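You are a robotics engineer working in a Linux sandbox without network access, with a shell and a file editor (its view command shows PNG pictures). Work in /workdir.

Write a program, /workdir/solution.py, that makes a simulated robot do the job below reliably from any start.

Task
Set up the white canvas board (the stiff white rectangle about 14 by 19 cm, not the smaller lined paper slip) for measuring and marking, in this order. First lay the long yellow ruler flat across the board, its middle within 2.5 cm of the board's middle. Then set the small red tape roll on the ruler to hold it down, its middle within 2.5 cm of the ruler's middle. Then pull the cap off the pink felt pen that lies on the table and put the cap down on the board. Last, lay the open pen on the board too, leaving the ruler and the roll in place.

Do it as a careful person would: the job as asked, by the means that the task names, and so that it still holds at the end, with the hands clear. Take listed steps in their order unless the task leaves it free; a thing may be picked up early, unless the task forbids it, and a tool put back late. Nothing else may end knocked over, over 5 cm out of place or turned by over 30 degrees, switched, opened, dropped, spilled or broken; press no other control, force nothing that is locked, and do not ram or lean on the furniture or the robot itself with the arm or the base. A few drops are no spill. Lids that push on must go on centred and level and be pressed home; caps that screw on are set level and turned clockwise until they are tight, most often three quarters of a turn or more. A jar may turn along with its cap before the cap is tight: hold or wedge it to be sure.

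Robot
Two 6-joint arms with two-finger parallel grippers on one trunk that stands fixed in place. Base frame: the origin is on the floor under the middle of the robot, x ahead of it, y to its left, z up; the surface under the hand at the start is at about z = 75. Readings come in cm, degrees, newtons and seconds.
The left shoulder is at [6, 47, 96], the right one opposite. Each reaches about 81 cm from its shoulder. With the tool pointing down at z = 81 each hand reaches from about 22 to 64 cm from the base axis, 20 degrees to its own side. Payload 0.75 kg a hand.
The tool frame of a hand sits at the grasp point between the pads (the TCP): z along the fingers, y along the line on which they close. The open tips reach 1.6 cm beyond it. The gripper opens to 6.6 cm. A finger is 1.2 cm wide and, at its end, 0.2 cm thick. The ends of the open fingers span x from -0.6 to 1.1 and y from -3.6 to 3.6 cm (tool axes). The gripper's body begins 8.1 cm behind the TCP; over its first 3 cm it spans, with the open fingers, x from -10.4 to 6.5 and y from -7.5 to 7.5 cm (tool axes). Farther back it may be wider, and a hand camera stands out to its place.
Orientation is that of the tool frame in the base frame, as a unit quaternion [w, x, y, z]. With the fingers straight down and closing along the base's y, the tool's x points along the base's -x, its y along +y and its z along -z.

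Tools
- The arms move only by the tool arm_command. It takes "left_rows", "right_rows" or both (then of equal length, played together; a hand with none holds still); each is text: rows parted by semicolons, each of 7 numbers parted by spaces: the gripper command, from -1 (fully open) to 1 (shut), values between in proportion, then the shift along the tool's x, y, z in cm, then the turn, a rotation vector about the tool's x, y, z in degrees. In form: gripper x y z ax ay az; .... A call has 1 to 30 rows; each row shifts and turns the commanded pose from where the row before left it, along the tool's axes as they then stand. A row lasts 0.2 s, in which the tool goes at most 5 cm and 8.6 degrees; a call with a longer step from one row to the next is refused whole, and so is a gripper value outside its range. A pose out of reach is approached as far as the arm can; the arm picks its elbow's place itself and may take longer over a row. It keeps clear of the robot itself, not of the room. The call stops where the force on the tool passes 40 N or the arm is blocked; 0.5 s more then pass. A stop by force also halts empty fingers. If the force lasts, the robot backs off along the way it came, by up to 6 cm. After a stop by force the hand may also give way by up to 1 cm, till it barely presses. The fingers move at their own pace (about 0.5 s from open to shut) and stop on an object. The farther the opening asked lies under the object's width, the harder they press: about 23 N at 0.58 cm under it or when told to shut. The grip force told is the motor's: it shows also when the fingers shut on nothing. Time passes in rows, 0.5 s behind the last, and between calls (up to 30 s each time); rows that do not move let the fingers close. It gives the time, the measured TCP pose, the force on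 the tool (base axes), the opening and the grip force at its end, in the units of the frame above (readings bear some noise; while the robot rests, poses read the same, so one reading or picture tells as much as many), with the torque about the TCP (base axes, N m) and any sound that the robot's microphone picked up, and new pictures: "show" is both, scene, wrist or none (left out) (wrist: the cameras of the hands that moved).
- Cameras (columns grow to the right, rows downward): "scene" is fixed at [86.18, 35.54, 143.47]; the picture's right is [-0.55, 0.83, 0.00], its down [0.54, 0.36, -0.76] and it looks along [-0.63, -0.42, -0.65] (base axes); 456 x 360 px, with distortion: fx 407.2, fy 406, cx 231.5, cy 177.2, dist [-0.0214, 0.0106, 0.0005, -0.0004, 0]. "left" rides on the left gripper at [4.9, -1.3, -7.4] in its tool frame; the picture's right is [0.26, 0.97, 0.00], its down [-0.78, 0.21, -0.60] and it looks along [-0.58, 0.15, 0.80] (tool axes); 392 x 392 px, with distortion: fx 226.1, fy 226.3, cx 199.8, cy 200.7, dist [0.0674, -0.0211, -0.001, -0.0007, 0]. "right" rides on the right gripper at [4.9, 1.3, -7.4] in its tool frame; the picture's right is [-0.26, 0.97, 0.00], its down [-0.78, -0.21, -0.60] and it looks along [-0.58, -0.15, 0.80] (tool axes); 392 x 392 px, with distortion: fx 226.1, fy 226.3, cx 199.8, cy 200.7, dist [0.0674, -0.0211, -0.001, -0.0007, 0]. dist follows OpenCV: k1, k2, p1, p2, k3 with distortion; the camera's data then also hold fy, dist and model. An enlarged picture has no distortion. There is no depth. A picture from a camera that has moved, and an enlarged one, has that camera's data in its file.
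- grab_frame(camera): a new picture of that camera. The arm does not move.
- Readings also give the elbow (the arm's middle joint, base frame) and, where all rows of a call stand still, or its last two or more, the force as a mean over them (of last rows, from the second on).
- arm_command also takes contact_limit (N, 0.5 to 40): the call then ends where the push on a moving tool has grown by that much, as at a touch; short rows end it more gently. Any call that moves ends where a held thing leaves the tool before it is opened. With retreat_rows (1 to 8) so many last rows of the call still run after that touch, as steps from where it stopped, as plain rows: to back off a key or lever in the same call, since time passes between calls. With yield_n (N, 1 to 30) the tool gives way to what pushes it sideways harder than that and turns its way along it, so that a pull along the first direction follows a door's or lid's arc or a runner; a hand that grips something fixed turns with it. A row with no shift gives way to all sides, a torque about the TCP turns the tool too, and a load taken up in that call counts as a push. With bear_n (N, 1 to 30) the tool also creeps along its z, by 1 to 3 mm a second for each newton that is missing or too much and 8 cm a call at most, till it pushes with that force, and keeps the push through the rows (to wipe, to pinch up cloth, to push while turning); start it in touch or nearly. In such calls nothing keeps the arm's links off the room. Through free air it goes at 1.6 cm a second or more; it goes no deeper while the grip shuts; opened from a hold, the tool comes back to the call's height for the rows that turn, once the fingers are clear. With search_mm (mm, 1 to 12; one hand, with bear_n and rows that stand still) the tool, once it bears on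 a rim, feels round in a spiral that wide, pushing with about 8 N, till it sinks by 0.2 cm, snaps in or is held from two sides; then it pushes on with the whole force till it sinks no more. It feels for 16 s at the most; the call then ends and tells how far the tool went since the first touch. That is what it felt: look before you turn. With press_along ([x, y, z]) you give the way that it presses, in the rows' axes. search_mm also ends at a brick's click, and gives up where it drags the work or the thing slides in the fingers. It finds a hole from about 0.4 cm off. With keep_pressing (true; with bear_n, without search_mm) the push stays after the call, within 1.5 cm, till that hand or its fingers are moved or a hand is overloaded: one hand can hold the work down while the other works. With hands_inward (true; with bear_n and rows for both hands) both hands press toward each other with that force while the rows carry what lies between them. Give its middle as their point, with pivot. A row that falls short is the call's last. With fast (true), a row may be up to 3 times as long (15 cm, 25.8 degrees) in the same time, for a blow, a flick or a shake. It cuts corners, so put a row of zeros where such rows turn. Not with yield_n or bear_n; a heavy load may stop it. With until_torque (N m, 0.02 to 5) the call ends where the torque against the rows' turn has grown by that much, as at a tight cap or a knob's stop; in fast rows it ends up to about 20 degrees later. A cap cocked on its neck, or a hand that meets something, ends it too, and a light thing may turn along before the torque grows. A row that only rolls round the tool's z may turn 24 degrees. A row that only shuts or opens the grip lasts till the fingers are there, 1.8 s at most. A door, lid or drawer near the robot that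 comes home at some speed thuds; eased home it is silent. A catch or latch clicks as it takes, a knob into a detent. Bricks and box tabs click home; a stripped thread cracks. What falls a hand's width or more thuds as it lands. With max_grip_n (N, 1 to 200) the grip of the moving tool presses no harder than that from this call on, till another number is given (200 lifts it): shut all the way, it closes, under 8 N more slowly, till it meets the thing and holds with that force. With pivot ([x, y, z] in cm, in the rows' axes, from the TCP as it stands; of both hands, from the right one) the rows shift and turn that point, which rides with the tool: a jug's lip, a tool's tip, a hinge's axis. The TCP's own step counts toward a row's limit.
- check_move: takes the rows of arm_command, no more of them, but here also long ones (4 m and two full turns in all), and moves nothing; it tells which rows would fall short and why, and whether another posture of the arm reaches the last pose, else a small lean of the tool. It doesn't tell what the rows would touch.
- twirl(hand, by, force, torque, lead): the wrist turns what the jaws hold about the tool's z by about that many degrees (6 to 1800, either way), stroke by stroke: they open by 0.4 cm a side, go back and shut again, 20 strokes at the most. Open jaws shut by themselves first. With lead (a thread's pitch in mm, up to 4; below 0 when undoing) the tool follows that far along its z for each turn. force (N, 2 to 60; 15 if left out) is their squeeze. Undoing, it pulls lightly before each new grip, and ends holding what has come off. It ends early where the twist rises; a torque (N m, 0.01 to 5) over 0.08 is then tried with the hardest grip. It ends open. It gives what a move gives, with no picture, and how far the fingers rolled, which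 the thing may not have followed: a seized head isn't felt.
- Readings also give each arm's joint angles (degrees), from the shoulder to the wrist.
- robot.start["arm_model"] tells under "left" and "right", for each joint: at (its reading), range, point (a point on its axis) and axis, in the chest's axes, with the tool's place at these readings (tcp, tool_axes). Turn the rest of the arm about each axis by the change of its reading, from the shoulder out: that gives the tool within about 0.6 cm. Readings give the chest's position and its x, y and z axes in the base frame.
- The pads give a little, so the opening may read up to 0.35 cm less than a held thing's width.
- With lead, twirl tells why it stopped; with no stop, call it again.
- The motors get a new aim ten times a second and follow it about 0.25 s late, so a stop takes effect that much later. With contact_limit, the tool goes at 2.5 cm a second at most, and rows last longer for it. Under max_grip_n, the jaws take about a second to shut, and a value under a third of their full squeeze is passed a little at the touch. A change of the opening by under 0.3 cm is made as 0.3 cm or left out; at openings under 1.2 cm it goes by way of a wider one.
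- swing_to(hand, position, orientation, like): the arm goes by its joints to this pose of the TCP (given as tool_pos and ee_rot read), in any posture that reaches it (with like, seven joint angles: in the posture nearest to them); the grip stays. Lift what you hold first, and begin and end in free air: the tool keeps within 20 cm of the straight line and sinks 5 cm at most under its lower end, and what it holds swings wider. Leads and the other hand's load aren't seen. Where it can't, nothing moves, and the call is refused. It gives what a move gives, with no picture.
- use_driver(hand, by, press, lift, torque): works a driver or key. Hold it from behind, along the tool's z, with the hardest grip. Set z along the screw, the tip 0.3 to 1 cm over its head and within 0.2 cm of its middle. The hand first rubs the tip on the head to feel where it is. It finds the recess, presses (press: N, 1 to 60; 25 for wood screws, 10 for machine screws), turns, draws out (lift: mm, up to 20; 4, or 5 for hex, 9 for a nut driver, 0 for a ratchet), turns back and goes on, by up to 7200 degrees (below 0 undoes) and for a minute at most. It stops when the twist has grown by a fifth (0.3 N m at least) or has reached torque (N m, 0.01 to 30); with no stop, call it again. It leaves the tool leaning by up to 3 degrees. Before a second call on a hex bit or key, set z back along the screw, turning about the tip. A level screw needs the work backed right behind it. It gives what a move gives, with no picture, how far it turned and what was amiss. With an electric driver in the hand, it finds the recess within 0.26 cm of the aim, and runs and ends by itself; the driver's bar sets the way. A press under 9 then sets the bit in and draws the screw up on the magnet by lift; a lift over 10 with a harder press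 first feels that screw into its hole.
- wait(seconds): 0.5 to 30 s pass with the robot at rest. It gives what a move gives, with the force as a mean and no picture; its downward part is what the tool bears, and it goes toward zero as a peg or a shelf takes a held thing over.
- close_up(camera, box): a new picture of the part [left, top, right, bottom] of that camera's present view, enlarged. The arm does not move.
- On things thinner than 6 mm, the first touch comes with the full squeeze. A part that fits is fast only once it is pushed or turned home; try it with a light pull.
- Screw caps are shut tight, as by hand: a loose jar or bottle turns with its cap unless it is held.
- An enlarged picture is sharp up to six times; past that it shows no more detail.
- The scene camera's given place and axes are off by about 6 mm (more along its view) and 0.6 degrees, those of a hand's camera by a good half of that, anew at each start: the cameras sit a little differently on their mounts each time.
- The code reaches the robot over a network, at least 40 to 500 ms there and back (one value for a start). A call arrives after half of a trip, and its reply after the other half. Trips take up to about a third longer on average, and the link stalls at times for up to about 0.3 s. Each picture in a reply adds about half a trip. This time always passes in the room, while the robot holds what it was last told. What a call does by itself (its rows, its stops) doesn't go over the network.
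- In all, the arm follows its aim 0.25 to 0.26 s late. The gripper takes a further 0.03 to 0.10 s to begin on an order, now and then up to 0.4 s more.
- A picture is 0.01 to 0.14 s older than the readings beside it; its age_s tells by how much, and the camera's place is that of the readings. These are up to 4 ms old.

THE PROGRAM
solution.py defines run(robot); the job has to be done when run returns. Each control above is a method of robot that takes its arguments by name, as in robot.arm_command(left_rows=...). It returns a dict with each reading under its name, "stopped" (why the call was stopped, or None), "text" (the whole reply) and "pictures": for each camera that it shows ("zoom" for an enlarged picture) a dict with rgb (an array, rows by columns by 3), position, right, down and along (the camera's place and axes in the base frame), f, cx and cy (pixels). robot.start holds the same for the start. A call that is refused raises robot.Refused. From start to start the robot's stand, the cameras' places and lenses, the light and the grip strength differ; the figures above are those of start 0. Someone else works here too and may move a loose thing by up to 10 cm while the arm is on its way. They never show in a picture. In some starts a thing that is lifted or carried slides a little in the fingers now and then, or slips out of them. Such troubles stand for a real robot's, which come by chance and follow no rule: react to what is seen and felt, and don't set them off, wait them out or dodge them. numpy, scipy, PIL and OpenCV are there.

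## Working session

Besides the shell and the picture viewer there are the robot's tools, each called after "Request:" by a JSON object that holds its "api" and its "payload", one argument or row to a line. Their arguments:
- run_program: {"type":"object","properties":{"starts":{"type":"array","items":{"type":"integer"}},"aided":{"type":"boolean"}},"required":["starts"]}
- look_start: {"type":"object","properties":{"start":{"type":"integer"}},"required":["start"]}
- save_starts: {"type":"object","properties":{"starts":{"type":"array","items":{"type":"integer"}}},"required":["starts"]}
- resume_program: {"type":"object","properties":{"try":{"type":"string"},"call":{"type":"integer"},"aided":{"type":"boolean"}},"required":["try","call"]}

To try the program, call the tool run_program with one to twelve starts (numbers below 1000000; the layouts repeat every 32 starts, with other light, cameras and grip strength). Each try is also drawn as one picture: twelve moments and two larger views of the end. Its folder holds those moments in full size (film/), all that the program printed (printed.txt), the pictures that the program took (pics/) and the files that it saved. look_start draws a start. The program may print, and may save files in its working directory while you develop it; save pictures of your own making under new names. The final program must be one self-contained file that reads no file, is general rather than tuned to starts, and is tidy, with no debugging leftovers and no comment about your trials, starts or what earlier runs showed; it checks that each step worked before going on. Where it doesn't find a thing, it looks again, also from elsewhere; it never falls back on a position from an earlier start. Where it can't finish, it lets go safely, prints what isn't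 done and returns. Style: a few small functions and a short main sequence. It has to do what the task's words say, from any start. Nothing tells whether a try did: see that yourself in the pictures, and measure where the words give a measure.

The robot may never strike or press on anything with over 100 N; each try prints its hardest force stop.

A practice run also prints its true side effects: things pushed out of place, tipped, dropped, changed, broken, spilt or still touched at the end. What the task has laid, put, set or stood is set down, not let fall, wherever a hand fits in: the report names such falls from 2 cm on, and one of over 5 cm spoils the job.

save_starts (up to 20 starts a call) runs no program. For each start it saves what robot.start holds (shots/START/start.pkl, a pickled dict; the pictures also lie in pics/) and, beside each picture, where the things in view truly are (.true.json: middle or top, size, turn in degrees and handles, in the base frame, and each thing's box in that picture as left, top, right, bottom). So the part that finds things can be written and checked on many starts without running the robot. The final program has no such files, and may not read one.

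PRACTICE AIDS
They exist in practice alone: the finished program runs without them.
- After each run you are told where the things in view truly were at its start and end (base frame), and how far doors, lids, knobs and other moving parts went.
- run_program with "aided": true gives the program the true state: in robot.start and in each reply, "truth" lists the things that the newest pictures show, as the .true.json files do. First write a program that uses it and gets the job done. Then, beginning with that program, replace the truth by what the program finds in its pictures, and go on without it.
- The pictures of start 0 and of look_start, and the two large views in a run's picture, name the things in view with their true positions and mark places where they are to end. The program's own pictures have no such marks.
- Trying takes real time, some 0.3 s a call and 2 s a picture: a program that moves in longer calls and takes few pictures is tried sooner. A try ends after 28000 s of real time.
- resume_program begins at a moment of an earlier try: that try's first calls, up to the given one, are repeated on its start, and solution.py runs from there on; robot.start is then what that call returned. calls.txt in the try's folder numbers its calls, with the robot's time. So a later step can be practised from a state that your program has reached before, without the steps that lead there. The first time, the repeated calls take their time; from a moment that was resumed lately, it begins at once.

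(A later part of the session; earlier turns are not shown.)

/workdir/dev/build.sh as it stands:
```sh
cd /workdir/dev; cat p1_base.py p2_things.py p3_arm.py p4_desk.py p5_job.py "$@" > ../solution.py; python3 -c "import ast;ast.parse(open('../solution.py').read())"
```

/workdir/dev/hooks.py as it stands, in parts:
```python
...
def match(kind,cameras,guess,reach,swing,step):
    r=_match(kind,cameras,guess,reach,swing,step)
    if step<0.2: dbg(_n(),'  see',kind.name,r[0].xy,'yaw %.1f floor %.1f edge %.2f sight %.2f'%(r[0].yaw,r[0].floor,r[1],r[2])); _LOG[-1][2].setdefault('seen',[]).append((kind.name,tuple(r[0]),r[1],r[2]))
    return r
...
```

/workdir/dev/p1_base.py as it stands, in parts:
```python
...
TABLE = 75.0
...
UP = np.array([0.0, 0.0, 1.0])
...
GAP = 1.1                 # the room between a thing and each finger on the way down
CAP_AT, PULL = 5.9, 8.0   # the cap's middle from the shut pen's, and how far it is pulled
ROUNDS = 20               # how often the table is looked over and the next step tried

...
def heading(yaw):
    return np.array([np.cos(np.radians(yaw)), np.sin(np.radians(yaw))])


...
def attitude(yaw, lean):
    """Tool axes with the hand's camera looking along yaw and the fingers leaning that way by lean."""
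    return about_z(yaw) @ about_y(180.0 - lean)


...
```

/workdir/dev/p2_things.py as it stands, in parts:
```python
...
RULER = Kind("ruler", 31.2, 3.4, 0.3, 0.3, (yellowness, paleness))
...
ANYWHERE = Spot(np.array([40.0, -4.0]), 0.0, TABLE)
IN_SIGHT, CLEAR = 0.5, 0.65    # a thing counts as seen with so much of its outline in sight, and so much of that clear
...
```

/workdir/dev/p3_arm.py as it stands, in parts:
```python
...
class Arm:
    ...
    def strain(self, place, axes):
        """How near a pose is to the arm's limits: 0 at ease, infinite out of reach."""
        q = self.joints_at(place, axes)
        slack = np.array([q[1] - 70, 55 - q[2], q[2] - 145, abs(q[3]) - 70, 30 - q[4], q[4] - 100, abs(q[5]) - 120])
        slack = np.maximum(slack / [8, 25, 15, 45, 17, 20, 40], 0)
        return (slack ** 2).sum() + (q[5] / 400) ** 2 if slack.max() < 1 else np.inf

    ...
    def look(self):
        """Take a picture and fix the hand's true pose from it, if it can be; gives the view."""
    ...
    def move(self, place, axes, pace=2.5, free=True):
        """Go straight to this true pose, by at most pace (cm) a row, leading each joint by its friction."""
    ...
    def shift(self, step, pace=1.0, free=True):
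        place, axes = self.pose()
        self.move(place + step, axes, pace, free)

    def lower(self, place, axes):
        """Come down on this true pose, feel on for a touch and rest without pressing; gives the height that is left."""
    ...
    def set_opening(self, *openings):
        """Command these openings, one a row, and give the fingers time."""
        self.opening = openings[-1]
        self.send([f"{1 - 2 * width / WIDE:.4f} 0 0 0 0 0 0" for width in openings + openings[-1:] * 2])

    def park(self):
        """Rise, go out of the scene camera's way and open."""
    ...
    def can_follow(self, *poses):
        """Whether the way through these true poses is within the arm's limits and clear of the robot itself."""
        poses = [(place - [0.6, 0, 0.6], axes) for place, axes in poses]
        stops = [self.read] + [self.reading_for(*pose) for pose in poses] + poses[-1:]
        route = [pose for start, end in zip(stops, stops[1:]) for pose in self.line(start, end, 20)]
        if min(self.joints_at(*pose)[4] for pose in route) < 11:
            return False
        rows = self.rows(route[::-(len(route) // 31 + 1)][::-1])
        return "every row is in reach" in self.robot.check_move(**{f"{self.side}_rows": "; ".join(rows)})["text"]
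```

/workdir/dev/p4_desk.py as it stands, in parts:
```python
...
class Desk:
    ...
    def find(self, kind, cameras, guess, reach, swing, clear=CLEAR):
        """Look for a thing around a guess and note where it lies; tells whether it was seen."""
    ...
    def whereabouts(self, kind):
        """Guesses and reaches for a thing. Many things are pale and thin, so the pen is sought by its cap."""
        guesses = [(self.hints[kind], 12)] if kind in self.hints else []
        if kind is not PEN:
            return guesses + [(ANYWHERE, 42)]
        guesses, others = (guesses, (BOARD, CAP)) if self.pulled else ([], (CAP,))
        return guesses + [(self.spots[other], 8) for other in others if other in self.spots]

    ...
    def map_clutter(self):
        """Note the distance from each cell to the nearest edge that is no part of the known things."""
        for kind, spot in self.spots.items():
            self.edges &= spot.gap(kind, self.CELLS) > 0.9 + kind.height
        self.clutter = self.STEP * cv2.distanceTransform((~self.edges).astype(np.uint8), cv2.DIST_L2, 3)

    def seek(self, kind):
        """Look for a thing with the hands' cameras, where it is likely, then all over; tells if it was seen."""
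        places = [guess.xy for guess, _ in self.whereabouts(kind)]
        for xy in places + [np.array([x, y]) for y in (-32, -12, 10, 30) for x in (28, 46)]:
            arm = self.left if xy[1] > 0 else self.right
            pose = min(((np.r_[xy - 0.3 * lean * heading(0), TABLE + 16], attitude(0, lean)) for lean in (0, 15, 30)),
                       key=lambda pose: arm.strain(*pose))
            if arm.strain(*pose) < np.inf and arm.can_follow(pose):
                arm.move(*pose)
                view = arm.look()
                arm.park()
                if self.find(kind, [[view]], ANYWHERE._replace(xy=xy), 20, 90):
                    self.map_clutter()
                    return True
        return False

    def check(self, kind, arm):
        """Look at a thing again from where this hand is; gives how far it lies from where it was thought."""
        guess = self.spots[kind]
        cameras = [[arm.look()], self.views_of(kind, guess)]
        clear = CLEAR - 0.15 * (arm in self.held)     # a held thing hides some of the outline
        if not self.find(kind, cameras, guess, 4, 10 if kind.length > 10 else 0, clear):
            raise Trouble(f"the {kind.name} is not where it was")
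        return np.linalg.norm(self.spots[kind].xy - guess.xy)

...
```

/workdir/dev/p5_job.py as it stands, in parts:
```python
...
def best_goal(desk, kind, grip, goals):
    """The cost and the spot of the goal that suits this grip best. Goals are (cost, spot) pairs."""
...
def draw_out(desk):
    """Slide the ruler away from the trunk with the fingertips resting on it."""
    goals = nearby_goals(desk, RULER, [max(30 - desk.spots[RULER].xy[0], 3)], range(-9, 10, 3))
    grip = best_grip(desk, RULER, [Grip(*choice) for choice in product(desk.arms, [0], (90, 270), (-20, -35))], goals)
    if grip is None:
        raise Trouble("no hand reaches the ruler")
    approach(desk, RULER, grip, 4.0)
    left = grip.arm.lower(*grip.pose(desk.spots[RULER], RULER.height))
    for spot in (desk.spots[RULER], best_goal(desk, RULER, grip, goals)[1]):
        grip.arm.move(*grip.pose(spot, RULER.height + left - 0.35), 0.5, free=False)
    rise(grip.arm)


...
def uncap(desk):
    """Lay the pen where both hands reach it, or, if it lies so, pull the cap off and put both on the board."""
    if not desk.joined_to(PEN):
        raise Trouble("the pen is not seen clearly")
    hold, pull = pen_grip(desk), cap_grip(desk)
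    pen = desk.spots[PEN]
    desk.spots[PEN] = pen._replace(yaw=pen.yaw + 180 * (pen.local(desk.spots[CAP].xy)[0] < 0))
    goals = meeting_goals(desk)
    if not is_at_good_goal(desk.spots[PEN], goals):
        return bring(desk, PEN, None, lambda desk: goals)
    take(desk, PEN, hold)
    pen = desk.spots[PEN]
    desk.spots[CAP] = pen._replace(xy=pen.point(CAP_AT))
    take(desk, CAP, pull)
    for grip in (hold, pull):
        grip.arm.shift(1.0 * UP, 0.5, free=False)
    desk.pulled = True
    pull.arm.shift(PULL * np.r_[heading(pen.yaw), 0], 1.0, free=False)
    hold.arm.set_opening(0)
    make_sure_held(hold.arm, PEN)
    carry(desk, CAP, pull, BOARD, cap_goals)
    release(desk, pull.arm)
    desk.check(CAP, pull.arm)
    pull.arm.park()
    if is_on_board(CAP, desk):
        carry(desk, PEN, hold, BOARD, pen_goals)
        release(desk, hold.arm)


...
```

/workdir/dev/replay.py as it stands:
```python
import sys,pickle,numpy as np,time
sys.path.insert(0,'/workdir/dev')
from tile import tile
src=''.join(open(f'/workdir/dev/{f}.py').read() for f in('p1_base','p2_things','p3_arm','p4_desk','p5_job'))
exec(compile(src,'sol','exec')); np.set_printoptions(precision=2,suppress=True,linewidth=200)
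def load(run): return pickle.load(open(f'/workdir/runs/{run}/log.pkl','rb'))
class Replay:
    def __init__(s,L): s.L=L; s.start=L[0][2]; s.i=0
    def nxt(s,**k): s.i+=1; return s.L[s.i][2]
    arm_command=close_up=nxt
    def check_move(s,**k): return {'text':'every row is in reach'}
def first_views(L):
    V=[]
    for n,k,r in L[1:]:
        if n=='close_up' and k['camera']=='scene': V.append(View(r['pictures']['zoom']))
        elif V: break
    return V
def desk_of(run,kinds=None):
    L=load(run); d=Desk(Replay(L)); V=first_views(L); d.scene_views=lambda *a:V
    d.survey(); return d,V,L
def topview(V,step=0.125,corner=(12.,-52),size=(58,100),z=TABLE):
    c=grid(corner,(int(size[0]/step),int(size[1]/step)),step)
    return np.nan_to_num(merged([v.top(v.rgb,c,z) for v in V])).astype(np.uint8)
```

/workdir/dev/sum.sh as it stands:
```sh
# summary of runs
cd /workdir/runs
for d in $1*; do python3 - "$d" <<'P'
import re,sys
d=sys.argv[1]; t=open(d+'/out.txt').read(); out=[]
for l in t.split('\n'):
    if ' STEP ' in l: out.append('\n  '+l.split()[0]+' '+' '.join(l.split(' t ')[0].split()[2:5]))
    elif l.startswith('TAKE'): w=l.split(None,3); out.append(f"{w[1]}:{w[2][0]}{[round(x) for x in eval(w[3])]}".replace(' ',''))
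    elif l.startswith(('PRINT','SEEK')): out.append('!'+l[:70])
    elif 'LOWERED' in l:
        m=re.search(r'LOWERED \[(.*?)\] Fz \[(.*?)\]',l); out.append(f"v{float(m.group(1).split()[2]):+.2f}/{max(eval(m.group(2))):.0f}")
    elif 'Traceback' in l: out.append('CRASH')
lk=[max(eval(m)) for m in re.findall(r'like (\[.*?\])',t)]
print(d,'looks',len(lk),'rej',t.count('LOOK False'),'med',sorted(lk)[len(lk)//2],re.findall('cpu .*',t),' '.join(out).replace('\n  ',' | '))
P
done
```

```bash
cd /workdir/dev && cp -r . ../dev_016 2>/dev/null; python3 - <<'P'
import re
def sub(f,a,b):
    t=open(f).read(); assert t.count(a)==1,(f,a,t.count(a)); open(f,'w').write(t.replace(a,b))
sub('p1_base.py','''CAP_AT, PULL = 5.9, 8.0   # the cap's middle from the shut pen's, and how far it is pulled
''','''CAP_AT = 5.9              # the cap's middle from the shut pen's
PULL, PULL_LIFT = 8.0, 2.6    # how far the cap is pulled, and how high over the table
''')
sub('p5_job.py','''    for grip in (hold, pull):
        grip.arm.shift(1.0 * UP, 0.5, free=False)
    desk.pulled = True
    pull.arm.shift(PULL * np.r_[heading(pen.yaw), 0], 1.0, free=False)
    hold.arm.set_opening(0)
''','''    holds = [(grip.arm, *grip.arm.pose()) for grip in (hold, pull)]
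    for lift, (arm, place, axes) in product((PULL_LIFT / 2, PULL_LIFT), holds):
        arm.move(place + lift * UP, axes, 0.5, free=False)
    desk.pulled = True
    arm.move(place + np.r_[PULL * heading(pen.yaw), PULL_LIFT], axes, 1.0, free=False)
    hold.arm.set_opening(0)
''')
sub('p5_job.py','''    left = grip.arm.lower(*grip.pose(desk.spots[RULER], RULER.height))
    for spot in (desk.spots[RULER], best_goal(desk, RULER, grip, goals)[1]):
        grip.arm.move(*grip.pose(spot, RULER.height + left - 0.35), 0.5, free=False)
''','''    start = desk.spots[RULER]._replace(xy=desk.spots[RULER].xy - [0.6, 0])    # leaning tips touch with their far corners
    left = grip.arm.lower(*grip.pose(start, RULER.height))
    for spot in (start, best_goal(desk, RULER, grip, goals)[1]):
        grip.arm.move(*grip.pose(spot, RULER.height + left - 0.2), 0.5, free=False)
''')
sub('p3_arm.py','place - [0.6, 0, 0.6]','place - [0.6, 0, 1.2]')
a=open('p4_desk.py').read()
i=a.index('    def seek(self, kind):'); j=a.index('    def check(self, kind, arm):')
a=a[:i]+'''    def look_from_above(self, xy):
        """A hand camera's view of this place, or None if no hand gets there."""
        arm = self.left if xy[1] > 0 else self.right
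        poses = [(np.r_[xy - [0.3 * lean, 0], TABLE + 22], attitude(0, lean)) for lean in (-30, -15, 0, 15, 30)]
        for pose in sorted(poses, key=lambda pose: arm.strain(*pose) + 2 * (1 + pose[1][2, 2])):
            if arm.strain(*pose) < np.inf and arm.can_follow(pose):
                arm.move(*pose)
                view = arm.look()
                arm.park()
                return view
        return None

    def seek(self, kind):
        """Look for a thing with the hands' cameras, where it is likely, then all over; tells if it was seen."""
        places = [guess.xy for guess, _ in self.whereabouts(kind)]
        for xy in places + [np.array([x, y]) for y in (-32, -12, 10, 30) for x in (22, 42)]:
            for _ in range(2):                        # a thing seen only in part is looked at again from over it
                view = self.look_from_above(xy)
                if view is None:
                    break
                spot, edge, _ = match(kind, [[view]], ANYWHERE._replace(xy=xy), 20, 90, 0.25)
                if self.find(kind, [[view]], spot, 1.5, 20):
                    self.map_clutter()
                    return True
                if edge < CLEAR:
                    break
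                xy = spot.xy
        return False

'''+a[j:]
open('p4_desk.py','w').write(a)
P
sh build.sh hooks.py; cat t_plan.py | head -40; grep -n "out.txt\|log.pkl" -r replay.py | head
```

```text
from replay import *
for run in sys.argv[1:]:
  for lim in (0,28.5):
    d,V,L=desk_of(run)
    for a in d.arms: a.can_follow=lambda *P:min(p[0] for p,R in P if p[1]>-15 or 1)>lim or P[-1][0][1]<-15
    def show(k,g,goals):
        t=time.time(); G=goals(d)
        if len(g)>1:
            for a in d.arms: a.can_follow=lambda *P:True
            gr=best_grip(d,k,g,G)
            for a in d.arms: a.can_follow=lambda *P:P[-1][0][0]>lim
        else: gr=g[0]
        if gr is None: print(run,k.name,'NONE'); return
        goal=goal_in_reach(d,k,gr,G); b=d.spots[BOARD]; c=[c for c,s in G if s is goal][0]
        print(run,k.name,gr.arm.side,[float(x) for x in gr[1:]],'pick %.2f'%awkwardness(d,k,gr,d.spots[k]),'goal %.2f+%.2f'%(c,awkwardness(d,k,gr,goal)),goal.xy,goal.xy-b.xy,round(goal.yaw),gr.arm.joints_at(*gr.pose(goal)).round(),'%.1fs'%(time.time()-t)); d.spots[k]=goal
    show(RULER,any_grips(d,RULER),ruler_goals); show(ROLL,any_grips(d,ROLL),roll_goals); print(sorted([(round(float(c),1),*s.xy.tolist(),s.yaw) for c,s in meeting_goals(d)])[:4]); G=meeting_goals(d); show(PEN,any_grips(d,PEN),lambda d:G)
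    p=d.spots[PEN]; d.spots[CAP]=p._replace(xy=p.point(CAP_AT))
    show(CAP,[cap_grip(d)],cap_goals); show(PEN,[pen_grip(d)],pen_goals)
    if '2' not in run[-1]: break
6:def load(run): return pickle.load(open(f'/workdir/runs/{run}/log.pkl','rb'))
```

Request:
{"api": "run_program", "payload": {
  "starts": [134,115,127,29,117,122],
  "aided": true
}}

```text
start 134: the program ran to its end; ended at 383 s after 273 calls; force stops 0; side effects: none; picture: runs/017_start134/film.png
truly, at the start (base frame, cm): ruler middle [34.0, -25.0, 75.1], turned 90.0 degrees; canvas board middle [40.0, 6.0, 75.2], turned 90.0 degrees; paper tape roll middle [40.0, 25.0, 75.7], turned 90.0 degrees; felt pen middle [52.3, -25.0, 75.5], turned 90.0 degrees; lined note slip middle [57.5, 15.5, 75.0], its own corners [[60.7, 8.9, 75.0], [61.8, 21.5, 75.0], [54.3, 22.2, 75.0], [53.2, 9.5, 75.0]], 100% lying open; roller drum middle [57.5, 0.0, 76.6], turned to 0.6 degrees (shut 0.0, open 360.0); rubber stamp middle [56.0, 28.5, 78.9], turned 105.0 degrees; felt pen cap middle [58.5, -25.0, 75.5], turned 90.0 degrees; paper burnisher middle [66.5, 10.0, 75.3], turned 102.0 degrees; rubber roller middle [58.4, -6.6, 76.2], turned 98.0 degrees; plywood tag middle [65.5, 30.0, 75.1], turned 98.0 degrees; plywood tag middle [59.0, 37.5, 75.1], turned 170.0 degrees; gel pen cap middle [64.2, -44.7, 88.2], turned 172.0 degrees; camera cut-out middle [68.4, -3.5, 75.0], its own corners [[69.2, -5.6, 75.0], [70.1, -1.9, 75.1], [67.9, -1.4, 75.1], [67.0, -5.1, 75.0]], 100% lying open; ballpoint pen cap middle [65.6, -43.7, 87.6], turned 128.0 degrees; lamp cut-out middle [67.6, -22.5, 75.0], its own corners [[68.6, -25.2, 75.0], [68.9, -22.1, 75.0], [65.8, -21.4, 75.0],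 [67.1, -25.0, 75.0]], 100% lying open
truly, at the end (base frame, cm): ruler middle [40.6, 5.6, 75.5], turned 90.0 degrees; canvas board middle [39.9, 6.1, 75.2], turned 90.0 degrees; paper tape roll middle [40.7, 5.6, 76.4], turned 58.0 degrees; felt pen middle [44.9, 5.6, 75.9], turned 179.0 degrees; felt pen cap middle [63.1, -48.3, 89.4], turned -91.0 degrees; gel pen cap middle [64.2, -44.7, 88.2], turned 172.0 degrees; felt pen cap middle [64.2, -50.0, 88.6], turned -41.0 degrees; ballpoint pen cap middle [65.6, -43.7, 87.6], turned 128.0 degrees; permanent marker cap middle [67.0, -47.3, 87.7], turned 90.0 degrees
truly, parts that move: roller drum turns from 0 (shut) to 360 (open) degrees: 0.6 at the start, 0.6 to 0.6 on the way, 0.6 at the end; ink pad lid turns from 0 (shut) to 180 (open) degrees: 180 at the start, 180 to 180 on the way, 180 at the end
the roll is not where it was

start 115: the program ran to its end; ended at 439 s after 299 calls; force stops 0; side effects: none; picture: runs/017_start115/film.png
truly, at the start (base frame, cm): ruler middle [24.0, -25.0, 75.1], turned 90.0 degrees; canvas board middle [30.0, 6.0, 75.2], turned 90.0 degrees; paper tape roll middle [30.0, 25.0, 75.7], turned 90.0 degrees; felt pen middle [42.3, -25.0, 75.5], turned 90.0 degrees; felt pen cap middle [48.5, -25.0, 75.5], turned 90.0 degrees; rubber roller middle [48.4, -6.6, 76.2], turned 98.0 degrees; roller drum middle [47.5, 0.0, 76.6], turned to 0.6 degrees (shut 0.0, open 360.0); lined note slip middle [47.5, 15.5, 75.0], its own corners [[50.7, 8.9, 75.0], [51.8, 21.5, 75.0], [44.3, 22.2, 75.0], [43.2, 9.5, 75.0]], 100% lying open; lamp cut-out middle [57.6, -22.5, 75.0], its own corners [[58.6, -25.3, 75.0], [58.9, -22.1, 75.0], [55.8, -21.4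, 75.0], [57.1, -25.0, 75.0]], 100% lying open; envelope cut-out middle [58.5, -14.5, 75.0], its own corners [[59.8, -17.3, 75.0], [60.5, -12.1, 75.1], [57.2, -11.6, 75.1], [56.5, -16.9, 75.0]], 100% lying open; gel pen cap middle [54.2, -44.7, 88.2], turned 172.0 degrees; ballpoint pen cap middle [55.6, -43.7, 87.6], turned 128.0 degrees; paper burnisher middle [56.5, 10.0, 75.3], turned 102.0 degrees; plant cut-out middle [59.9, -8.5, 75.0], its own corners [[62.0, -8.4, 75.0], [61.7, -7.3, 75.0], [58.3, -7.6, 75.1], [59.1, -10.2, 75.0]], 100% lying open; rubber stamp middle [46.0, 28.5, 78.9], turned 105.0 degrees; camera cut-out middle [58.4, -3.5, 75.0], its own corners [[59.2, -5.6, 75.0], [60.1, -1.9, 75.1], [57.9, -1.4, 75.1], [57.0, -5.1, 75.0]], 100% lying open
truly, at the end (base frame, cm): ruler middle [30.4, 5.2, 75.5], turned 90.0 degrees; canvas board middle [30.1, 6.0, 75.2], turned 90.0 degrees; paper tape roll middle [30.1, 5.1, 76.4], turned 62.0 degrees; felt pen middle [35.1, 5.8, 75.9], turned -180.0 degrees; felt pen cap middle [53.1, -48.3, 89.4], turned -91.0 degrees; felt pen cap middle [54.2, -50.0, 88.6], turned -41.0 degrees; gel pen cap middle [54.2, -44.7, 88.2], turned 172.0 degrees; ballpoint pen cap middle [55.6, -43.7, 87.6], turned 128.0 degrees; permanent marker cap middle [57.0, -47.3, 87.7], turned 90.0 degrees; whiteboard marker cap middle [57.0, -49.1, 87.1], turned 28.0 degrees; paint marker cap middle [58.6, -48.4, 86.4], turned 124.0 degrees; felt pen middle [54.0, -48.1, 83.0], turned -91.0 degrees; highlighter cap middle [58.6, -46.5, 84.8], turned -121.0 degrees; pencil middle [57.4, -43.9, 84.0], turned 80.0 degrees; felt pen middle [54.9, -49.5, 82.6], turned -41.0 degrees; gel pen middle [54.8, -45.2, 82.4], turned 172.0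 degrees
truly, parts that move: roller drum turns from 0 (shut) to 360 (open) degrees: 0.6 at the start, 0.6 to 0.6 on the way, 0.6 at the end; ink pad lid turns from 0 (shut) to 180 (open) degrees: 180 at the start, 180 to 180 on the way, 180 at the end

start 127: the program ran to its end; ended at 884 s after 602 calls; force stops 0; side effects: none; picture: runs/017_start127/film.png
truly, at the start (base frame, cm): ruler middle [24.0, -25.0, 75.1], turned 90.0 degrees; canvas board middle [30.0, 6.0, 75.2], turned 90.0 degrees; paper tape roll middle [30.0, 25.0, 75.7], turned 90.0 degrees; felt pen middle [42.3, -25.0, 75.5], turned 90.0 degrees; roller drum middle [47.5, 0.0, 76.6], turned to 0.6 degrees (shut 0.0, open 360.0); lined note slip middle [47.5, 15.5, 75.0], its own corners [[50.7, 8.8, 75.0], [51.8, 21.5, 75.0], [44.3, 22.2, 75.0], [43.2, 9.5, 75.0]], 100% lying open; felt pen cap middle [48.5, -25.0, 75.5], turned 90.0 degrees; rubber roller middle [48.4, -6.6, 76.2], turned 98.0 degrees; rubber stamp middle [46.0, 28.5, 78.9], turned 105.0 degrees; paper burnisher middle [56.5, 10.0, 75.3], turned 102.0 degrees; felt pen cap middle [53.1, -48.4, 89.4], turned -91.0 degrees; lamp cut-out middle [57.6, -22.6, 75.0], its own corners [[58.6, -25.3, 75.0], [58.9, -22.1, 75.0], [55.8, -21.4, 75.0], [57.1, -25.0, 75.0]], 100% lying open; envelope cut-out middle [58.5, -14.6, 75.0], its own corners [[59.8, -17.3, 75.0], [60.5, -12.2, 75.1], [57.2, -11.7, 75.1], [56.5, -16.9, 75.0]], 100% lying open; camera cut-out middle [58.4, -3.5, 75.0], its own corners [[59.2, -5.7, 75.0], [60.1, -2.0, 75.1], [57.9, -1.4, 75.1], [57.0, -5.1, 75.0]], 100% lying open; plant cut-out middle [59.9, -8.5, 75.0], its own corners [[62.0, -8.4, 75.0], [61.6, -7.3, 75.0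], [58.3, -7.7, 75.1], [59.1, -10.2, 75.0]], 100% lying open; plywood tag middle [55.5, 30.0, 75.1], turned 98.0 degrees
truly, at the end (base frame, cm): ruler middle [30.4, 5.2, 75.5], turned 90.0 degrees; canvas board middle [30.1, 5.9, 75.2], turned 90.0 degrees; paper tape roll middle [30.2, 5.8, 76.4], turned 89.0 degrees; felt pen middle [34.6, 5.6, 75.9], turned -179.0 degrees; felt pen cap middle [53.1, -48.4, 89.4], turned -91.0 degrees; felt pen cap middle [54.2, -50.1, 88.6], turned -41.0 degrees; gel pen cap middle [54.2, -44.7, 88.2], turned 172.0 degrees; ballpoint pen cap middle [55.6, -43.7, 87.6], turned 127.0 degrees; permanent marker cap middle [57.0, -47.4, 87.7], turned 90.0 degrees; whiteboard marker cap middle [57.0, -49.1, 87.1], turned 28.0 degrees; paint marker cap middle [58.6, -48.5, 86.4], turned 124.0 degrees; felt pen middle [54.0, -48.1, 83.0], turned -91.0 degrees; highlighter cap middle [58.6, -46.5, 84.8], turned -121.0 degrees; pencil middle [57.4, -43.9, 84.0], turned 80.0 degrees; felt pen middle [54.9, -49.5, 82.6], turned -41.0 degrees; ballpoint pen middle [55.9, -44.4, 82.1], turned 127.0 degrees
truly, parts that move: roller drum turns from 0 (shut) to 360 (open) degrees: 0.6 at the start, 0.6 to 0.6 on the way, 0.6 at the end; binder clip jaw turns from 0 (shut) to 35 (open) degrees: -0 at the start, -0 to -0 on the way, -0 at the end; ink pad lid turns from 0 (shut) to 180 (open) degrees: 180 at the start, 180 to 180 on the way, 180 at the end; binder clip jaw turns from 0 (shut) to 35 (open) degrees: -0 at the start, -0 to -0 on the way, -0 at the end; binder clip jaw turns from 0 (shut) to 35 (open) degrees: -0 at the start, -0 to -0 on the way, -0 at the end; binder clip jaw turns from 0 (shut) to 35 (open) degrees: -0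 at the start, -0 to -0 on the way, -0 at the end
the ruler is not where it was
the ruler is not where it was
the ruler is not where it was
the ruler is not where it was
the ruler is not where it was
the ruler is not where it was
the ruler is not where it was

start 29: the program ran to its end; ended at 451 s after 296 calls; force stops 0; side effects: none; picture: runs/017_start29/film.png
truly, at the start (base frame, cm): ruler middle [24.0, -25.0, 75.1], turned 90.0 degrees; canvas board middle [30.0, 6.0, 75.2], turned 90.0 degrees; paper tape roll middle [30.0, 25.0, 75.7], turned 90.0 degrees; felt pen middle [42.3, -25.0, 75.5], turned 90.0 degrees; ballpoint pen cap middle [55.6, -43.7, 87.6], turned 127.0 degrees; gel pen cap middle [54.2, -44.7, 88.2], turned 172.0 degrees; felt pen cap middle [53.1, -48.4, 89.4], turned -91.0 degrees; pencil middle [57.4, -43.9, 84.0], turned 80.0 degrees; permanent marker cap middle [57.0, -47.4, 87.7], turned 90.0 degrees; lined note slip middle [47.5, 15.5, 75.0], its own corners [[50.7, 8.8, 75.0], [51.8, 21.5, 75.0], [44.3, 22.2, 75.0], [43.2, 9.5, 75.0]], 100% lying open; felt pen cap middle [48.5, -25.0, 75.5], turned 90.0 degrees; ballpoint pen middle [55.9, -44.4, 82.1], turned 127.0 degrees; roller drum middle [47.5, 0.0, 76.6], turned to 0.6 degrees (shut 0.0, open 360.0); felt pen cap middle [54.2, -50.1, 88.6], turned -41.0 degrees; highlighter cap middle [58.6, -46.5, 84.8], turned -121.0 degrees; whiteboard marker cap middle [57.0, -49.1, 87.1], turned 28.0 degrees
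truly, at the end (base frame, cm): ruler middle [30.0, 6.6, 75.5], turned 91.0 degrees; canvas board middle [29.6, 6.4, 75.2], turned 92.0 degrees; paper tape roll middle [30.1, 6.9, 76.4], turned 90.0 degrees; felt pen middle [34.6, 5.8, 75.9], turned 180.0 degrees; felt pen cap middle [53.1, -48.4, 89.4], turned -91.0 degrees; gel pen cap middle [54.2, -44.7, 88.2], turned 172.0 degrees; felt pen cap middle [54.2, -50.1, 88.6], turned -41.0 degrees; ballpoint pen cap middle [55.6, -43.7, 87.6], turned 127.0 degrees; permanent marker cap middle [57.0, -47.4, 87.7], turned 90.0 degrees; whiteboard marker cap middle [57.0, -49.1, 87.1], turned 28.0 degrees; paint marker cap middle [58.6, -48.5, 86.4], turned 124.0 degrees; felt pen middle [54.0, -48.1, 83.0], turned -91.0 degrees; highlighter cap middle [58.6, -46.5, 84.8], turned -121.0 degrees; pencil middle [57.4, -43.9, 84.0], turned 80.0 degrees; felt pen middle [54.9, -49.5, 82.6], turned -41.0 degrees; ballpoint pen middle [55.9, -44.4, 82.1], turned 127.0 degrees
truly, parts that move: roller drum turns from 0 (shut) to 360 (open) degrees: 0.6 at the start, 0.6 to 0.6 on the way, 0.6 at the end; ink pad lid turns from 0 (shut) to 180 (open) degrees: 180 at the start, 180 to 180 on the way, 180 at the end

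start 117: the program ran to its end; ended at 463 s after 328 calls; force stops 0; side effects: none; picture: runs/017_start117/film.png
truly, at the start (base frame, cm): ruler middle [24.0, -25.0, 75.1], turned 90.0 degrees; canvas board middle [30.0, 6.0, 75.2], turned 90.0 degrees; paper tape roll middle [30.0, 25.0, 75.7], turned 90.0 degrees; felt pen middle [42.3, -25.0, 75.5], turned 90.0 degrees; felt pen cap middle [48.5, -25.0, 75.5], turned 90.0 degrees; gel pen cap middle [54.2, -44.7, 88.2], turned 172.0 degrees; ballpoint pen cap middle [55.6, -43.7, 87.6], turned 127.0 degrees; lined note slip middle [47.5, 15.5, 75.0], its own corners [[50.7, 8.8, 75.0], [51.8, 21.5, 75.0], [44.3, 22.2, 75.0], [43.2, 9.5, 75.0]], 100% lying open; rubber stamp middle [46.0, 28.5, 78.9], turned 105.0 degrees; lamp cut-out middle [57.6, -22.6, 75.0], its own corners [[58.6, -25.3, 75.0], [58.9, -22.1, 75.0], [55.8, -21.4, 75.0], [57.1, -25.0, 75.0]], 100% lying open; felt pen cap middle [53.1, -48.4, 89.4], turned -91.0 degrees; pencil middle [57.4, -43.9, 84.0], turned 80.0 degrees; roller drum middle [47.5, 0.0, 76.6], turned to 0.6 degrees (shut 0.0, open 360.0); permanent marker cap middle [57.0, -47.4, 87.7], turned 90.0 degrees; felt pen cap middle [54.2, -50.1, 88.6], turned -41.0 degrees; highlighter cap middle [58.6, -46.5, 84.8], turned -121.0 degrees
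truly, at the end (base frame, cm): ruler middle [30.0, 5.1, 75.5], turned 91.0 degrees; canvas board middle [29.7, 6.1, 75.2], turned 90.0 degrees; paper tape roll middle [30.2, 5.3, 76.4], turned 64.0 degrees; felt pen middle [34.9, 5.9, 75.9], turned 179.0 degrees; felt pen cap middle [53.1, -48.4, 89.4], turned -91.0 degrees; felt pen cap middle [54.2, -50.1, 88.6], turned -41.0 degrees; gel pen cap middle [54.2, -44.7, 88.2], turned 172.0 degrees; ballpoint pen cap middle [55.6, -43.7, 87.6], turned 127.0 degrees; permanent marker cap middle [57.0, -47.4, 87.7], turned 90.0 degrees; whiteboard marker cap middle [57.0, -49.1, 87.1], turned 28.0 degrees; paint marker cap middle [58.6, -48.5, 86.4], turned 124.0 degrees; felt pen middle [54.0, -48.1, 83.0], turned -91.0 degrees; highlighter cap middle [58.6, -46.5, 84.8], turned -121.0 degrees; felt pen middle [54.9, -49.5, 82.6], turned -41.0 degrees; pencil middle [57.4, -43.9, 84.0], turned 80.0 degrees; ballpoint pen middle [55.9, -44.4, 82.1], turned 127.0 degrees
truly, parts that move: roller drum turns from 0 (shut) to 360 (open) degrees: 0.6 at the start, 0.6 to 0.6 on the way, 0.6 at the end; ink pad lid turns from 0 (shut) to 180 (open) degrees: 180 at the start, 180 to 180 on the way, 180 at the end
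the roll is not where it was

start 122: the program ran to its end; ended at 416 s after 292 calls; force stops 0; side effects: none; picture: runs/017_start122/film.png
truly, at the start (base frame, cm): ruler middle [24.0, -25.0, 75.1], turned 90.0 degrees; canvas board middle [30.0, 6.0, 75.2], turned 90.0 degrees; paper tape roll middle [30.0, 25.0, 75.7], turned 90.0 degrees; felt pen middle [42.3, -25.0, 75.5], turned 90.0 degrees; roller drum middle [47.5, 0.0, 76.6], turned to 0.6 degrees (shut 0.0, open 360.0); felt pen cap middle [48.5, -25.0, 75.5], turned 90.0 degrees; lined note slip middle [47.5, 15.5, 75.0], its own corners [[50.7, 8.8, 75.0], [51.8, 21.5, 75.0], [44.3, 22.2, 75.0], [43.2, 9.5, 75.0]], 100% lying open; ballpoint pen cap middle [55.6, -43.7, 87.6], turned 127.0 degrees; rubber roller middle [48.4, -6.6, 76.2], turned 98.0 degrees; paper burnisher middle [56.5, 10.0, 75.3], turned 102.0 degrees; felt pen cap middle [54.2, -50.1, 88.6], turned -41.0 degrees; lamp cut-out middle [57.6, -22.6, 75.0], its own corners [[58.6, -25.3, 75.0], [58.9, -22.1, 75.0], [55.8, -21.4, 75.0], [57.1, -25.0, 75.0]], 100% lying open; pencil middle [57.4, -43.9, 84.0], turned 80.0 degrees; rubber stamp middle [46.0, 28.5, 78.9], turned 105.0 degrees; ballpoint pen middle [55.9, -44.4, 82.1], turned 127.0 degrees; highlighter cap middle [58.6, -46.5, 84.8], turned -121.0 degrees
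truly, at the end (base frame, cm): ruler middle [30.4, 6.6, 75.5], turned 89.0 degrees; canvas board middle [30.0, 6.0, 75.2], turned 90.0 degrees; paper tape roll middle [30.6, 6.9, 76.4], turned 97.0 degrees; felt pen middle [34.0, 5.8, 75.9], turned 180.0 degrees; felt pen cap middle [53.1, -48.4, 89.4], turned -91.0 degrees; felt pen cap middle [54.2, -50.1, 88.6], turned -41.0 degrees; gel pen cap middle [54.2, -44.7, 88.2], turned 172.0 degrees; ballpoint pen cap middle [55.6, -43.7, 87.6], turned 127.0 degrees; permanent marker cap middle [57.0, -47.4, 87.7], turned 90.0 degrees; whiteboard marker cap middle [57.0, -49.1, 87.1], turned 28.0 degrees; paint marker cap middle [58.6, -48.5, 86.4], turned 124.0 degrees; felt pen middle [54.0, -48.1, 83.0], turned -91.0 degrees; highlighter cap middle [58.6, -46.5, 84.8], turned -121.0 degrees; pencil middle [57.4, -43.9, 84.0], turned 80.0 degrees; felt pen middle [54.9, -49.5, 82.6], turned -41.0 degrees; gel pen middle [54.8, -45.2, 82.4], turned 172.0 degrees
truly, parts that move: roller drum turns from 0 (shut) to 360 (open) degrees: 0.6 at the start, 0.6 to 0.6 on the way, 0.6 at the end; ink pad lid turns from 0 (shut) to 180 (open) degrees: 180 at the start, 180 to 180 on the way, 180 at the end; binder clip jaw turns from 0 (shut) to 35 (open) degrees: -0 at the start, -0 to -0 on the way, -0 at the end
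```

```bash
cd /workdir && sh dev/sum.sh 017; grep -n "TAKE\|see ruler\|PRINT\|SEEK\|STEP" runs/017_start127/out.txt | cut -c1-170 | head -80; grep -A10 "TAKE cap" runs/017_start29/out.txt >/dev/null; awk '/TAKE cap/{f=1} f{print}' runs/017_start29/out.txt | sed -n 12,24p | cut -c1-220
```

```text
017_start115 looks 20 rej 4 med 0.6 ['cpu 53']  | #13 lay the ruler ruler:r[0,270,-20] v-0.10/14  | #67 lay the ruler ruler:r[-2,0,10] v-0.03/14 v-0.05/11  | #116 set the roll roll:l[0,320,0] v-0.07/11 v-0.06/12  | #165 pull the cap pen:r[0,0,0] v-0.09/12 v-0.02/14  | #211 pull the cap pen:r[-5,0,35] v+0.01/15 cap:l[0,180,35] v-0.05/12 v+0.10/12 v+0.11/14  | #299 ALL DONE
017_start117 looks 23 rej 4 med 0.6 ['cpu 57']  | #12 lay the ruler ruler:r[0,90,-20] v-0.22/12  | #66 lay the ruler ruler:r[2,180,10] v-0.27/20 v-0.15/12  | #118 set the roll roll:l[0,300,0] !PRINT the roll is not where it was  | #145 set the roll roll:l[0,320,0] v-0.02/12 v-0.16/14  | #192 pull the cap pen:r[0,0,0] v-0.23/14 v-0.27/12  | #237 pull the cap pen:r[-5,0,35] v-0.17/18 cap:l[0,180,35] v-0.09/12 v-0.24/12 v+0.12/12  | #328 ALL DONE
017_start122 looks 20 rej 6 med 0.57 ['cpu 50']  | #12 lay the ruler ruler:r[0,90,-20] v-0.34/13  | #66 lay the ruler ruler:r[2,180,10] v+0.08/11 v+0.46/12  | #114 set the roll roll:l[0,280,0] v+0.05/20 v+0.21/12  | #161 pull the cap pen:r[0,0,0] v-0.04/12 v+0.06/15  | #205 pull the cap pen:r[-5,0,35] v+0.10/16 cap:l[0,180,35] v+0.32/12 v+0.28/12 v+0.13/11  | #292 ALL DONE
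017_start127 looks 41 rej 6 med 0.56 ['cpu 151']  | #13 lay the ruler ruler:r[0,90,-20] !PRINT the ruler is not where it was !SEEK ruler  | #63 lay the ruler ruler:r[0,270,-20] !PRINT the ruler is not where it was !SEEK ruler  | #107 lay the ruler ruler:r[0,90,-20] !PRINT the ruler is not where it was !SEEK ruler  | #150 lay the ruler ruler:r[0,90,-20] !PRINT the ruler is not where it was !SEEK ruler  | #193 lay the ruler ruler:r[0,270,-20] !PRINT the ruler is not where it was !SEEK ruler  | #236 lay the ruler ruler:r[0,90,-20] !PRINT the ruler is not where it was !SEEK ruler  | #279 lay the ruler ruler:r[0,90,-20] !PRINT the ruler is not where it was !SEEK ruler  | #322 lay the ruler ruler:r[0,90,-20] v+0.08/20  | #370 lay the ruler ruler:r[2,180,10] v+0.07/15 v+0.01/12  | #418 set the roll roll:l[0,320,0] v+0.01/16 v-0.18/13  | #467 pull the cap pen:r[0,0,0] v+0.03/11 v-0.01/13  | #513 pull the cap pen:r[-5,0,35] v+0.02/11 cap:l[0,180,35] v+0.06/13 v+0.10/12 v+0.13/12  | #602 ALL DONE
017_start134 looks 21 rej 1 med 0.58 ['cpu 48']  | #12 lay the ruler ruler:r[6,180,10] v+0.00/15 v+0.12/12  | #61 set the roll roll:l[0,300,10] !PRINT the roll is not where it was  | #88 set the roll roll:l[0,340,10] v-0.02/12 v-0.08/13  | #137 pull the cap pen:r[0,0,0] v-0.10/13 v-0.05/11  | #183 pull the cap pen:r[-5,0,35] v+0.10/13 cap:l[0,180,35] v-0.00/13 v-0.60/7 v+0.12/12  | #273 ALL DONE
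017_start29 looks 20 rej 0 med 0.61 ['cpu 49']  | #12 lay the ruler ruler:r[0,90,-20] v-0.01/16  | #65 lay the ruler ruler:r[2,180,10] v-0.05/17 v+0.07/12  | #113 set the roll roll:l[0,300,0] v+0.10/14 v-0.24/14  | #161 pull the cap pen:r[0,0,0] v-0.12/14 v-0.05/17  | #206 pull the cap pen:r[-5,0,35] v+0.01/15 cap:l[0,180,35] v+0.06/12 v-0.40/11 v-0.02/14  | #296 ALL DONE
4:#10   see ruler [ 23.96 -25.11] yaw -90.2 floor 75.0 edge 1.00 sight 1.00
8:#13 STEP lay the ruler across the board t 11 | ruler[24.0, -25.0, 75.1]y90t0 canvas board[30.0, 6.0, 75.2]y90t0 paper tape roll[30.0, 25.0, 75.7]y90t0 felt pen[42.3, -2
29:TAKE ruler right [0.0, 90.0, -20.0]
33:#39   see ruler [ 23.99 -25.1 ] yaw -89.9 floor 75.0 edge 1.00 sight 1.47
37:#44   see ruler [ 20.92 -28.42] yaw -90.5 floor 75.0 edge 0.58 sight 1.29
38:PRINT the ruler is not where it was
43:#55   see ruler [ 20.72 -31.69] yaw -90.0 floor 75.0 edge 0.56 sight 0.89
44:#56   see ruler [57.56 -1.97] yaw -87.7 floor 75.0 edge 0.42 sight 1.00
48:SEEK ruler
52:#63   see ruler [ 20.8  -31.67] yaw 89.9 floor 75.0 edge 1.00 sight 0.76
53:#63 STEP lay the ruler across the board t 81 | ruler[20.7, -31.6, 75.1]y90t0 canvas board[30.0, 6.0, 75.2]y90t0 paper tape roll[30.0, 25.0, 75.7]y90t0 felt pen[42.3, -
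68:TAKE ruler right [0.0, 270.0, -20.0]
72:#83   see ruler [ 20.73 -31.73] yaw 90.1 floor 75.0 edge 0.68 sight 1.42
76:#88   see ruler [ 20.84 -31.91] yaw 89.7 floor 75.0 edge 0.58 sight 1.21
77:PRINT the ruler is not where it was
82:#99   see ruler [ 20.72 -31.71] yaw 90.0 floor 75.0 edge 0.55 sight 0.92
83:#100   see ruler [57.59 -1.97] yaw -87.8 floor 75.0 edge 0.43 sight 1.00
87:SEEK ruler
91:#107   see ruler [ 20.76 -31.69] yaw -89.9 floor 75.0 edge 1.00 sight 1.00
92:#107 STEP lay the ruler across the board t 135 | ruler[20.7, -31.6, 75.1]y90t0 canvas board[30.0, 6.0, 75.2]y90t0 paper tape roll[30.0, 25.0, 75.7]y90t0 felt pen[42.3,
106:TAKE ruler right [0.0, 90.0, -20.0]
110:#126   see ruler [ 20.7  -31.83] yaw -90.0 floor 75.0 edge 0.70 sight 1.39
114:#131   see ruler [ 20.75 -31.84] yaw -90.0 floor 75.0 edge 0.62 sight 1.21
115:PRINT the ruler is not where it was
120:#142   see ruler [ 20.71 -31.71] yaw -90.0 floor 75.0 edge 0.56 sight 0.92
121:#143   see ruler [57.57 -1.96] yaw -87.7 floor 75.0 edge 0.43 sight 1.00
125:SEEK ruler
129:#150   see ruler [ 20.81 -31.7 ] yaw -89.9 floor 75.0 edge 1.00 sight 1.00
130:#150 STEP lay the ruler across the board t 190 | ruler[20.7, -31.6, 75.1]y90t0 canvas board[30.0, 6.0, 75.2]y90t0 paper tape roll[30.0, 25.0, 75.7]y90t0 felt pen[42.3
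144:TAKE ruler right [0.0, 90.0, -20.0]
148:#169   see ruler [ 20.72 -31.77] yaw -89.9 floor 75.0 edge 0.68 sight 1.39
152:#174   see ruler [ 20.73 -31.77] yaw -90.0 floor 75.0 edge 0.64 sight 1.24
153:PRINT the ruler is not where it was
158:#185   see ruler [ 20.73 -31.66] yaw -89.9 floor 75.0 edge 0.55 sight 0.92
159:#186   see ruler [57.54 -1.96] yaw -87.6 floor 75.0 edge 0.43 sight 1.00
163:SEEK ruler
167:#193   see ruler [ 20.78 -31.72] yaw 90.0 floor 75.0 edge 1.00 sight 1.00
168:#193 STEP lay the ruler across the board t 245 | ruler[20.7, -31.6, 75.1]y90t0 canvas board[30.0, 6.0, 75.2]y90t0 paper tape roll[30.0, 25.0, 75.7]y90t0 felt pen[42.3
182:TAKE ruler right [0.0, 270.0, -20.0]
186:#212   see ruler [ 20.71 -31.85] yaw 90.1 floor 75.0 edge 0.69 sight 1.39
190:#217   see ruler [ 20.65 -31.75] yaw 90.0 floor 75.0 edge 0.65 sight 1.24
191:PRINT the ruler is not where it was
196:#228   see ruler [ 20.72 -31.66] yaw 90.1 floor 75.0 edge 0.55 sight 0.92
197:#229   see ruler [57.52 -1.95] yaw -87.7 floor 75.0 edge 0.43 sight 1.00
201:SEEK ruler
205:#236   see ruler [ 20.76 -31.68] yaw -89.9 floor 75.0 edge 1.00 sight 1.00
206:#236 STEP lay the ruler across the board t 300 | ruler[20.7, -31.6, 75.1]y90t0 canvas board[30.0, 6.0, 75.2]y90t0 paper tape roll[30.0, 25.0, 75.7]y90t0 felt pen[42.3
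220:TAKE ruler right [0.0, 90.0, -20.0]
224:#255   see ruler [ 20.71 -31.89] yaw -90.0 floor 75.0 edge 0.70 sight 1.39
228:#260   see ruler [ 20.79 -31.93] yaw -90.4 floor 75.0 edge 0.56 sight 1.24
229:PRINT the ruler is not where it was
234:#271   see ruler [ 20.71 -31.67] yaw -90.0 floor 75.0 edge 0.54 sight 0.92
235:#272   see ruler [57.57 -1.97] yaw -87.7 floor 75.0 edge 0.42 sight 1.00
239:SEEK ruler
243:#279   see ruler [ 20.79 -31.74] yaw -89.9 floor 75.0 edge 1.00 sight 1.00
244:#279 STEP lay the ruler across the board t 355 | ruler[20.7, -31.6, 75.1]y90t0 canvas board[30.0, 6.0, 75.2]y90t0 paper tape roll[30.0, 25.0, 75.7]y90t0 felt pen[42.3
258:TAKE ruler right [0.0, 90.0, -20.0]
262:#298   see ruler [ 20.72 -31.82] yaw -90.0 floor 75.0 edge 0.69 sight 1.39
266:#303   see ruler [ 20.7  -31.62] yaw -90.0 floor 75.0 edge 0.64 sight 1.24
267:PRINT the ruler is not where it was
272:#314   see ruler [ 20.71 -31.7 ] yaw -89.9 floor 75.0 edge 0.54 sight 0.92
273:#315   see ruler [57.53 -1.97] yaw -87.6 floor 75.0 edge 0.42 sight 1.00
277:SEEK ruler
281:#322   see ruler [ 20.77 -31.72] yaw -89.9 floor 75.0 edge 1.00 sight 1.00
282:#322 STEP lay the ruler across the board t 413 | ruler[20.7, -31.6, 75.1]y90t0 canvas board[30.0, 6.0, 75.2]y90t0 paper tape roll[30.0, 25.0, 75.7]y90t0 felt pen[42.3
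296:TAKE ruler right [0.0, 90.0, -20.0]
300:#341   see ruler [ 20.71 -31.85] yaw -90.0 floor 75.0 edge 0.68 sight 1.39
304:#346   see ruler [ 20.63 -31.9 ] yaw -90.0 floor 75.0 edge 0.69 sight 1.11
316:#367   see ruler [ 30.26 -30.91] yaw -89.5 floor 75.0 edge 1.00 sight 1.00
320:#370 STEP lay the ruler across the board t 467 | ruler[30.4, -30.8, 75.1]y91t0 canvas board[30.0, 6.0, 75.2]y90t0 paper tape roll[30.0, 25.0, 75.7]y90t0 felt pen[42.3
323:TAKE ruler right [1.5, 180.0, 10.0]
327:#379   see ruler [ 30.24 -30.92] yaw -89.5 floor 75.0 edge 1.00 sight 1.61
331:#384   see ruler [ 30.22 -30.93] yaw -89.5 floor 75.0 edge 1.00 sight 1.61
350:#415   see ruler [29.9   4.65] yaw -90.4 floor 75.4 edge 1.00 sight 1.00
354:#418 STEP set the roll on the ruler t 555 | ruler[30.0, 5.0, 75.5]y90t0 canvas board[30.0, 6.0, 75.2]y90t0 paper tape roll[30.0, 25.0, 75.7]y90t0 felt pen[42.3, -25.0
357:TAKE roll left [0.0, 320.0, 0.0]
373:#443   see ruler [29.85  4.6 ] yaw -90.4 floor 75.4 edge 0.96 sight 1.26
384:#464   see ruler [30.26  4.62] yaw -90.6 floor 75.4 edge 0.98 sight 1.00
388:#467 STEP pull the cap off t 634 | ruler[30.3, 5.3, 75.5]y89t0 canvas board[30.0, 6.0, 75.2]y90t0 paper tape roll[30.1, 5.8, 76.4]y89t0 felt pen[42.3, -25.0, 75.5]y90
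389:TAKE pen right [0.0, 0.0, 0.0]
#239 l LOWERED [ 0.07 -0.19  0.06] Fz [8.0, 10.7, 12.0, -0.2]
#240 l open 0.0 w 0.9 grip 32.7 F [ 2. -1. -0.] at [ 32.23 -14.32  75.41] felt pen[31.2, -20.6, 75.6]y180t90 felt pen cap[31.2, -14.3, 75.6]y179t90
#241 r move [ 32.4 -24.8  76.7] err [-0.04 -0.03 -0.21] [-0.3  0.2 -0.1] F [ 10.   3. -14.] w 0.79 felt pen[31.1, -20.6, 76.2]y178t95 felt pen cap[31.2, -14.4, 75.7]y178t93
#242 l move [ 32.2 -14.3  76.7] err [-0.12  0.12 -0.64] [ 0.4 -0.   0.1] F [  9. -19. -10.] w 0.88 felt pen[31.1, -20.4, 76.6]y179t93 felt pen cap[31.1, -14.2, 76.3]y178t93
#243 r move [ 32.4 -24.8  78. ] err [-0.07 -0.03 -0.12] [-0.1  0.2  0.1] F [ 10.   6. -15.] w 0.79 felt pen[31.1, -20.6, 77.5]y178t95 felt pen cap[31.2, -14.4, 77.1]y178t93
#244 l move [ 32.2 -14.3  78. ] err [-0.23  0.1  -0.61] [ 0.9 -0.1  0.1] F [ 3. -9. -9.] w 0.88 felt pen[30.9, -20.4, 77.9]y179t93 felt pen cap[31.0, -14.2, 77.6]y178t93
#245 l move [32.2 -6.3 78. ] err [-0.04 -0.04 -0.15] [ 0.3 -0.1 -0. ] F [ 11. -17.  -7.] w 0.88 felt pen cap[31.3, -6.3, 78.0]y178t93
#246 r open 0.0 w 0.79 grip 32.8 F [ 5.  3. -6.] at [ 32.2  -24.65  78.17] felt pen[30.9, -20.4, 77.9]y179t94
#247 l move [32.2 -6.4 78.8] err [-0.01  0.2  -0.21] [0.3 0.1 0.1] F [ 5. -8. -8.] w 0.88 felt pen cap[31.3, -6.1, 78.7]y178t93
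#249 l move [26.6 10.3 78.8] err [ 0.18 -0.4   0.48] [-0.4 -0.4  0.3] F [  8. -10.  -9.] w 0.88 ruler[30.2, 6.3, 75.5]y90t0 paper tape roll[30.3, 6.6, 76.4]y89t0 felt pen cap[26.3, 10.1, 79.3]y164t94
#250 l LOOK True like [0.53] chg [-0.29 -0.04 -0.71] [-1.4  2.   1.5] fing [-0.05 -0.1  -0.16]
#251   see board [30.62  6.16] yaw -89.8 floor 75.0 edge 0.84 sight 1.27
#253 l move [26.6 10.3 76.5] err [-0.07  0.    0.12] [-0.2 -0.2 -0.4] F [-9. 11.  5.] w 0.88 ruler[30.2, 6.3, 75.5]y90t0 paper tape roll[30.3, 6.6, 76.4]y89t0 felt pen cap[26.3, 10.5, 77.4]y162t92
```

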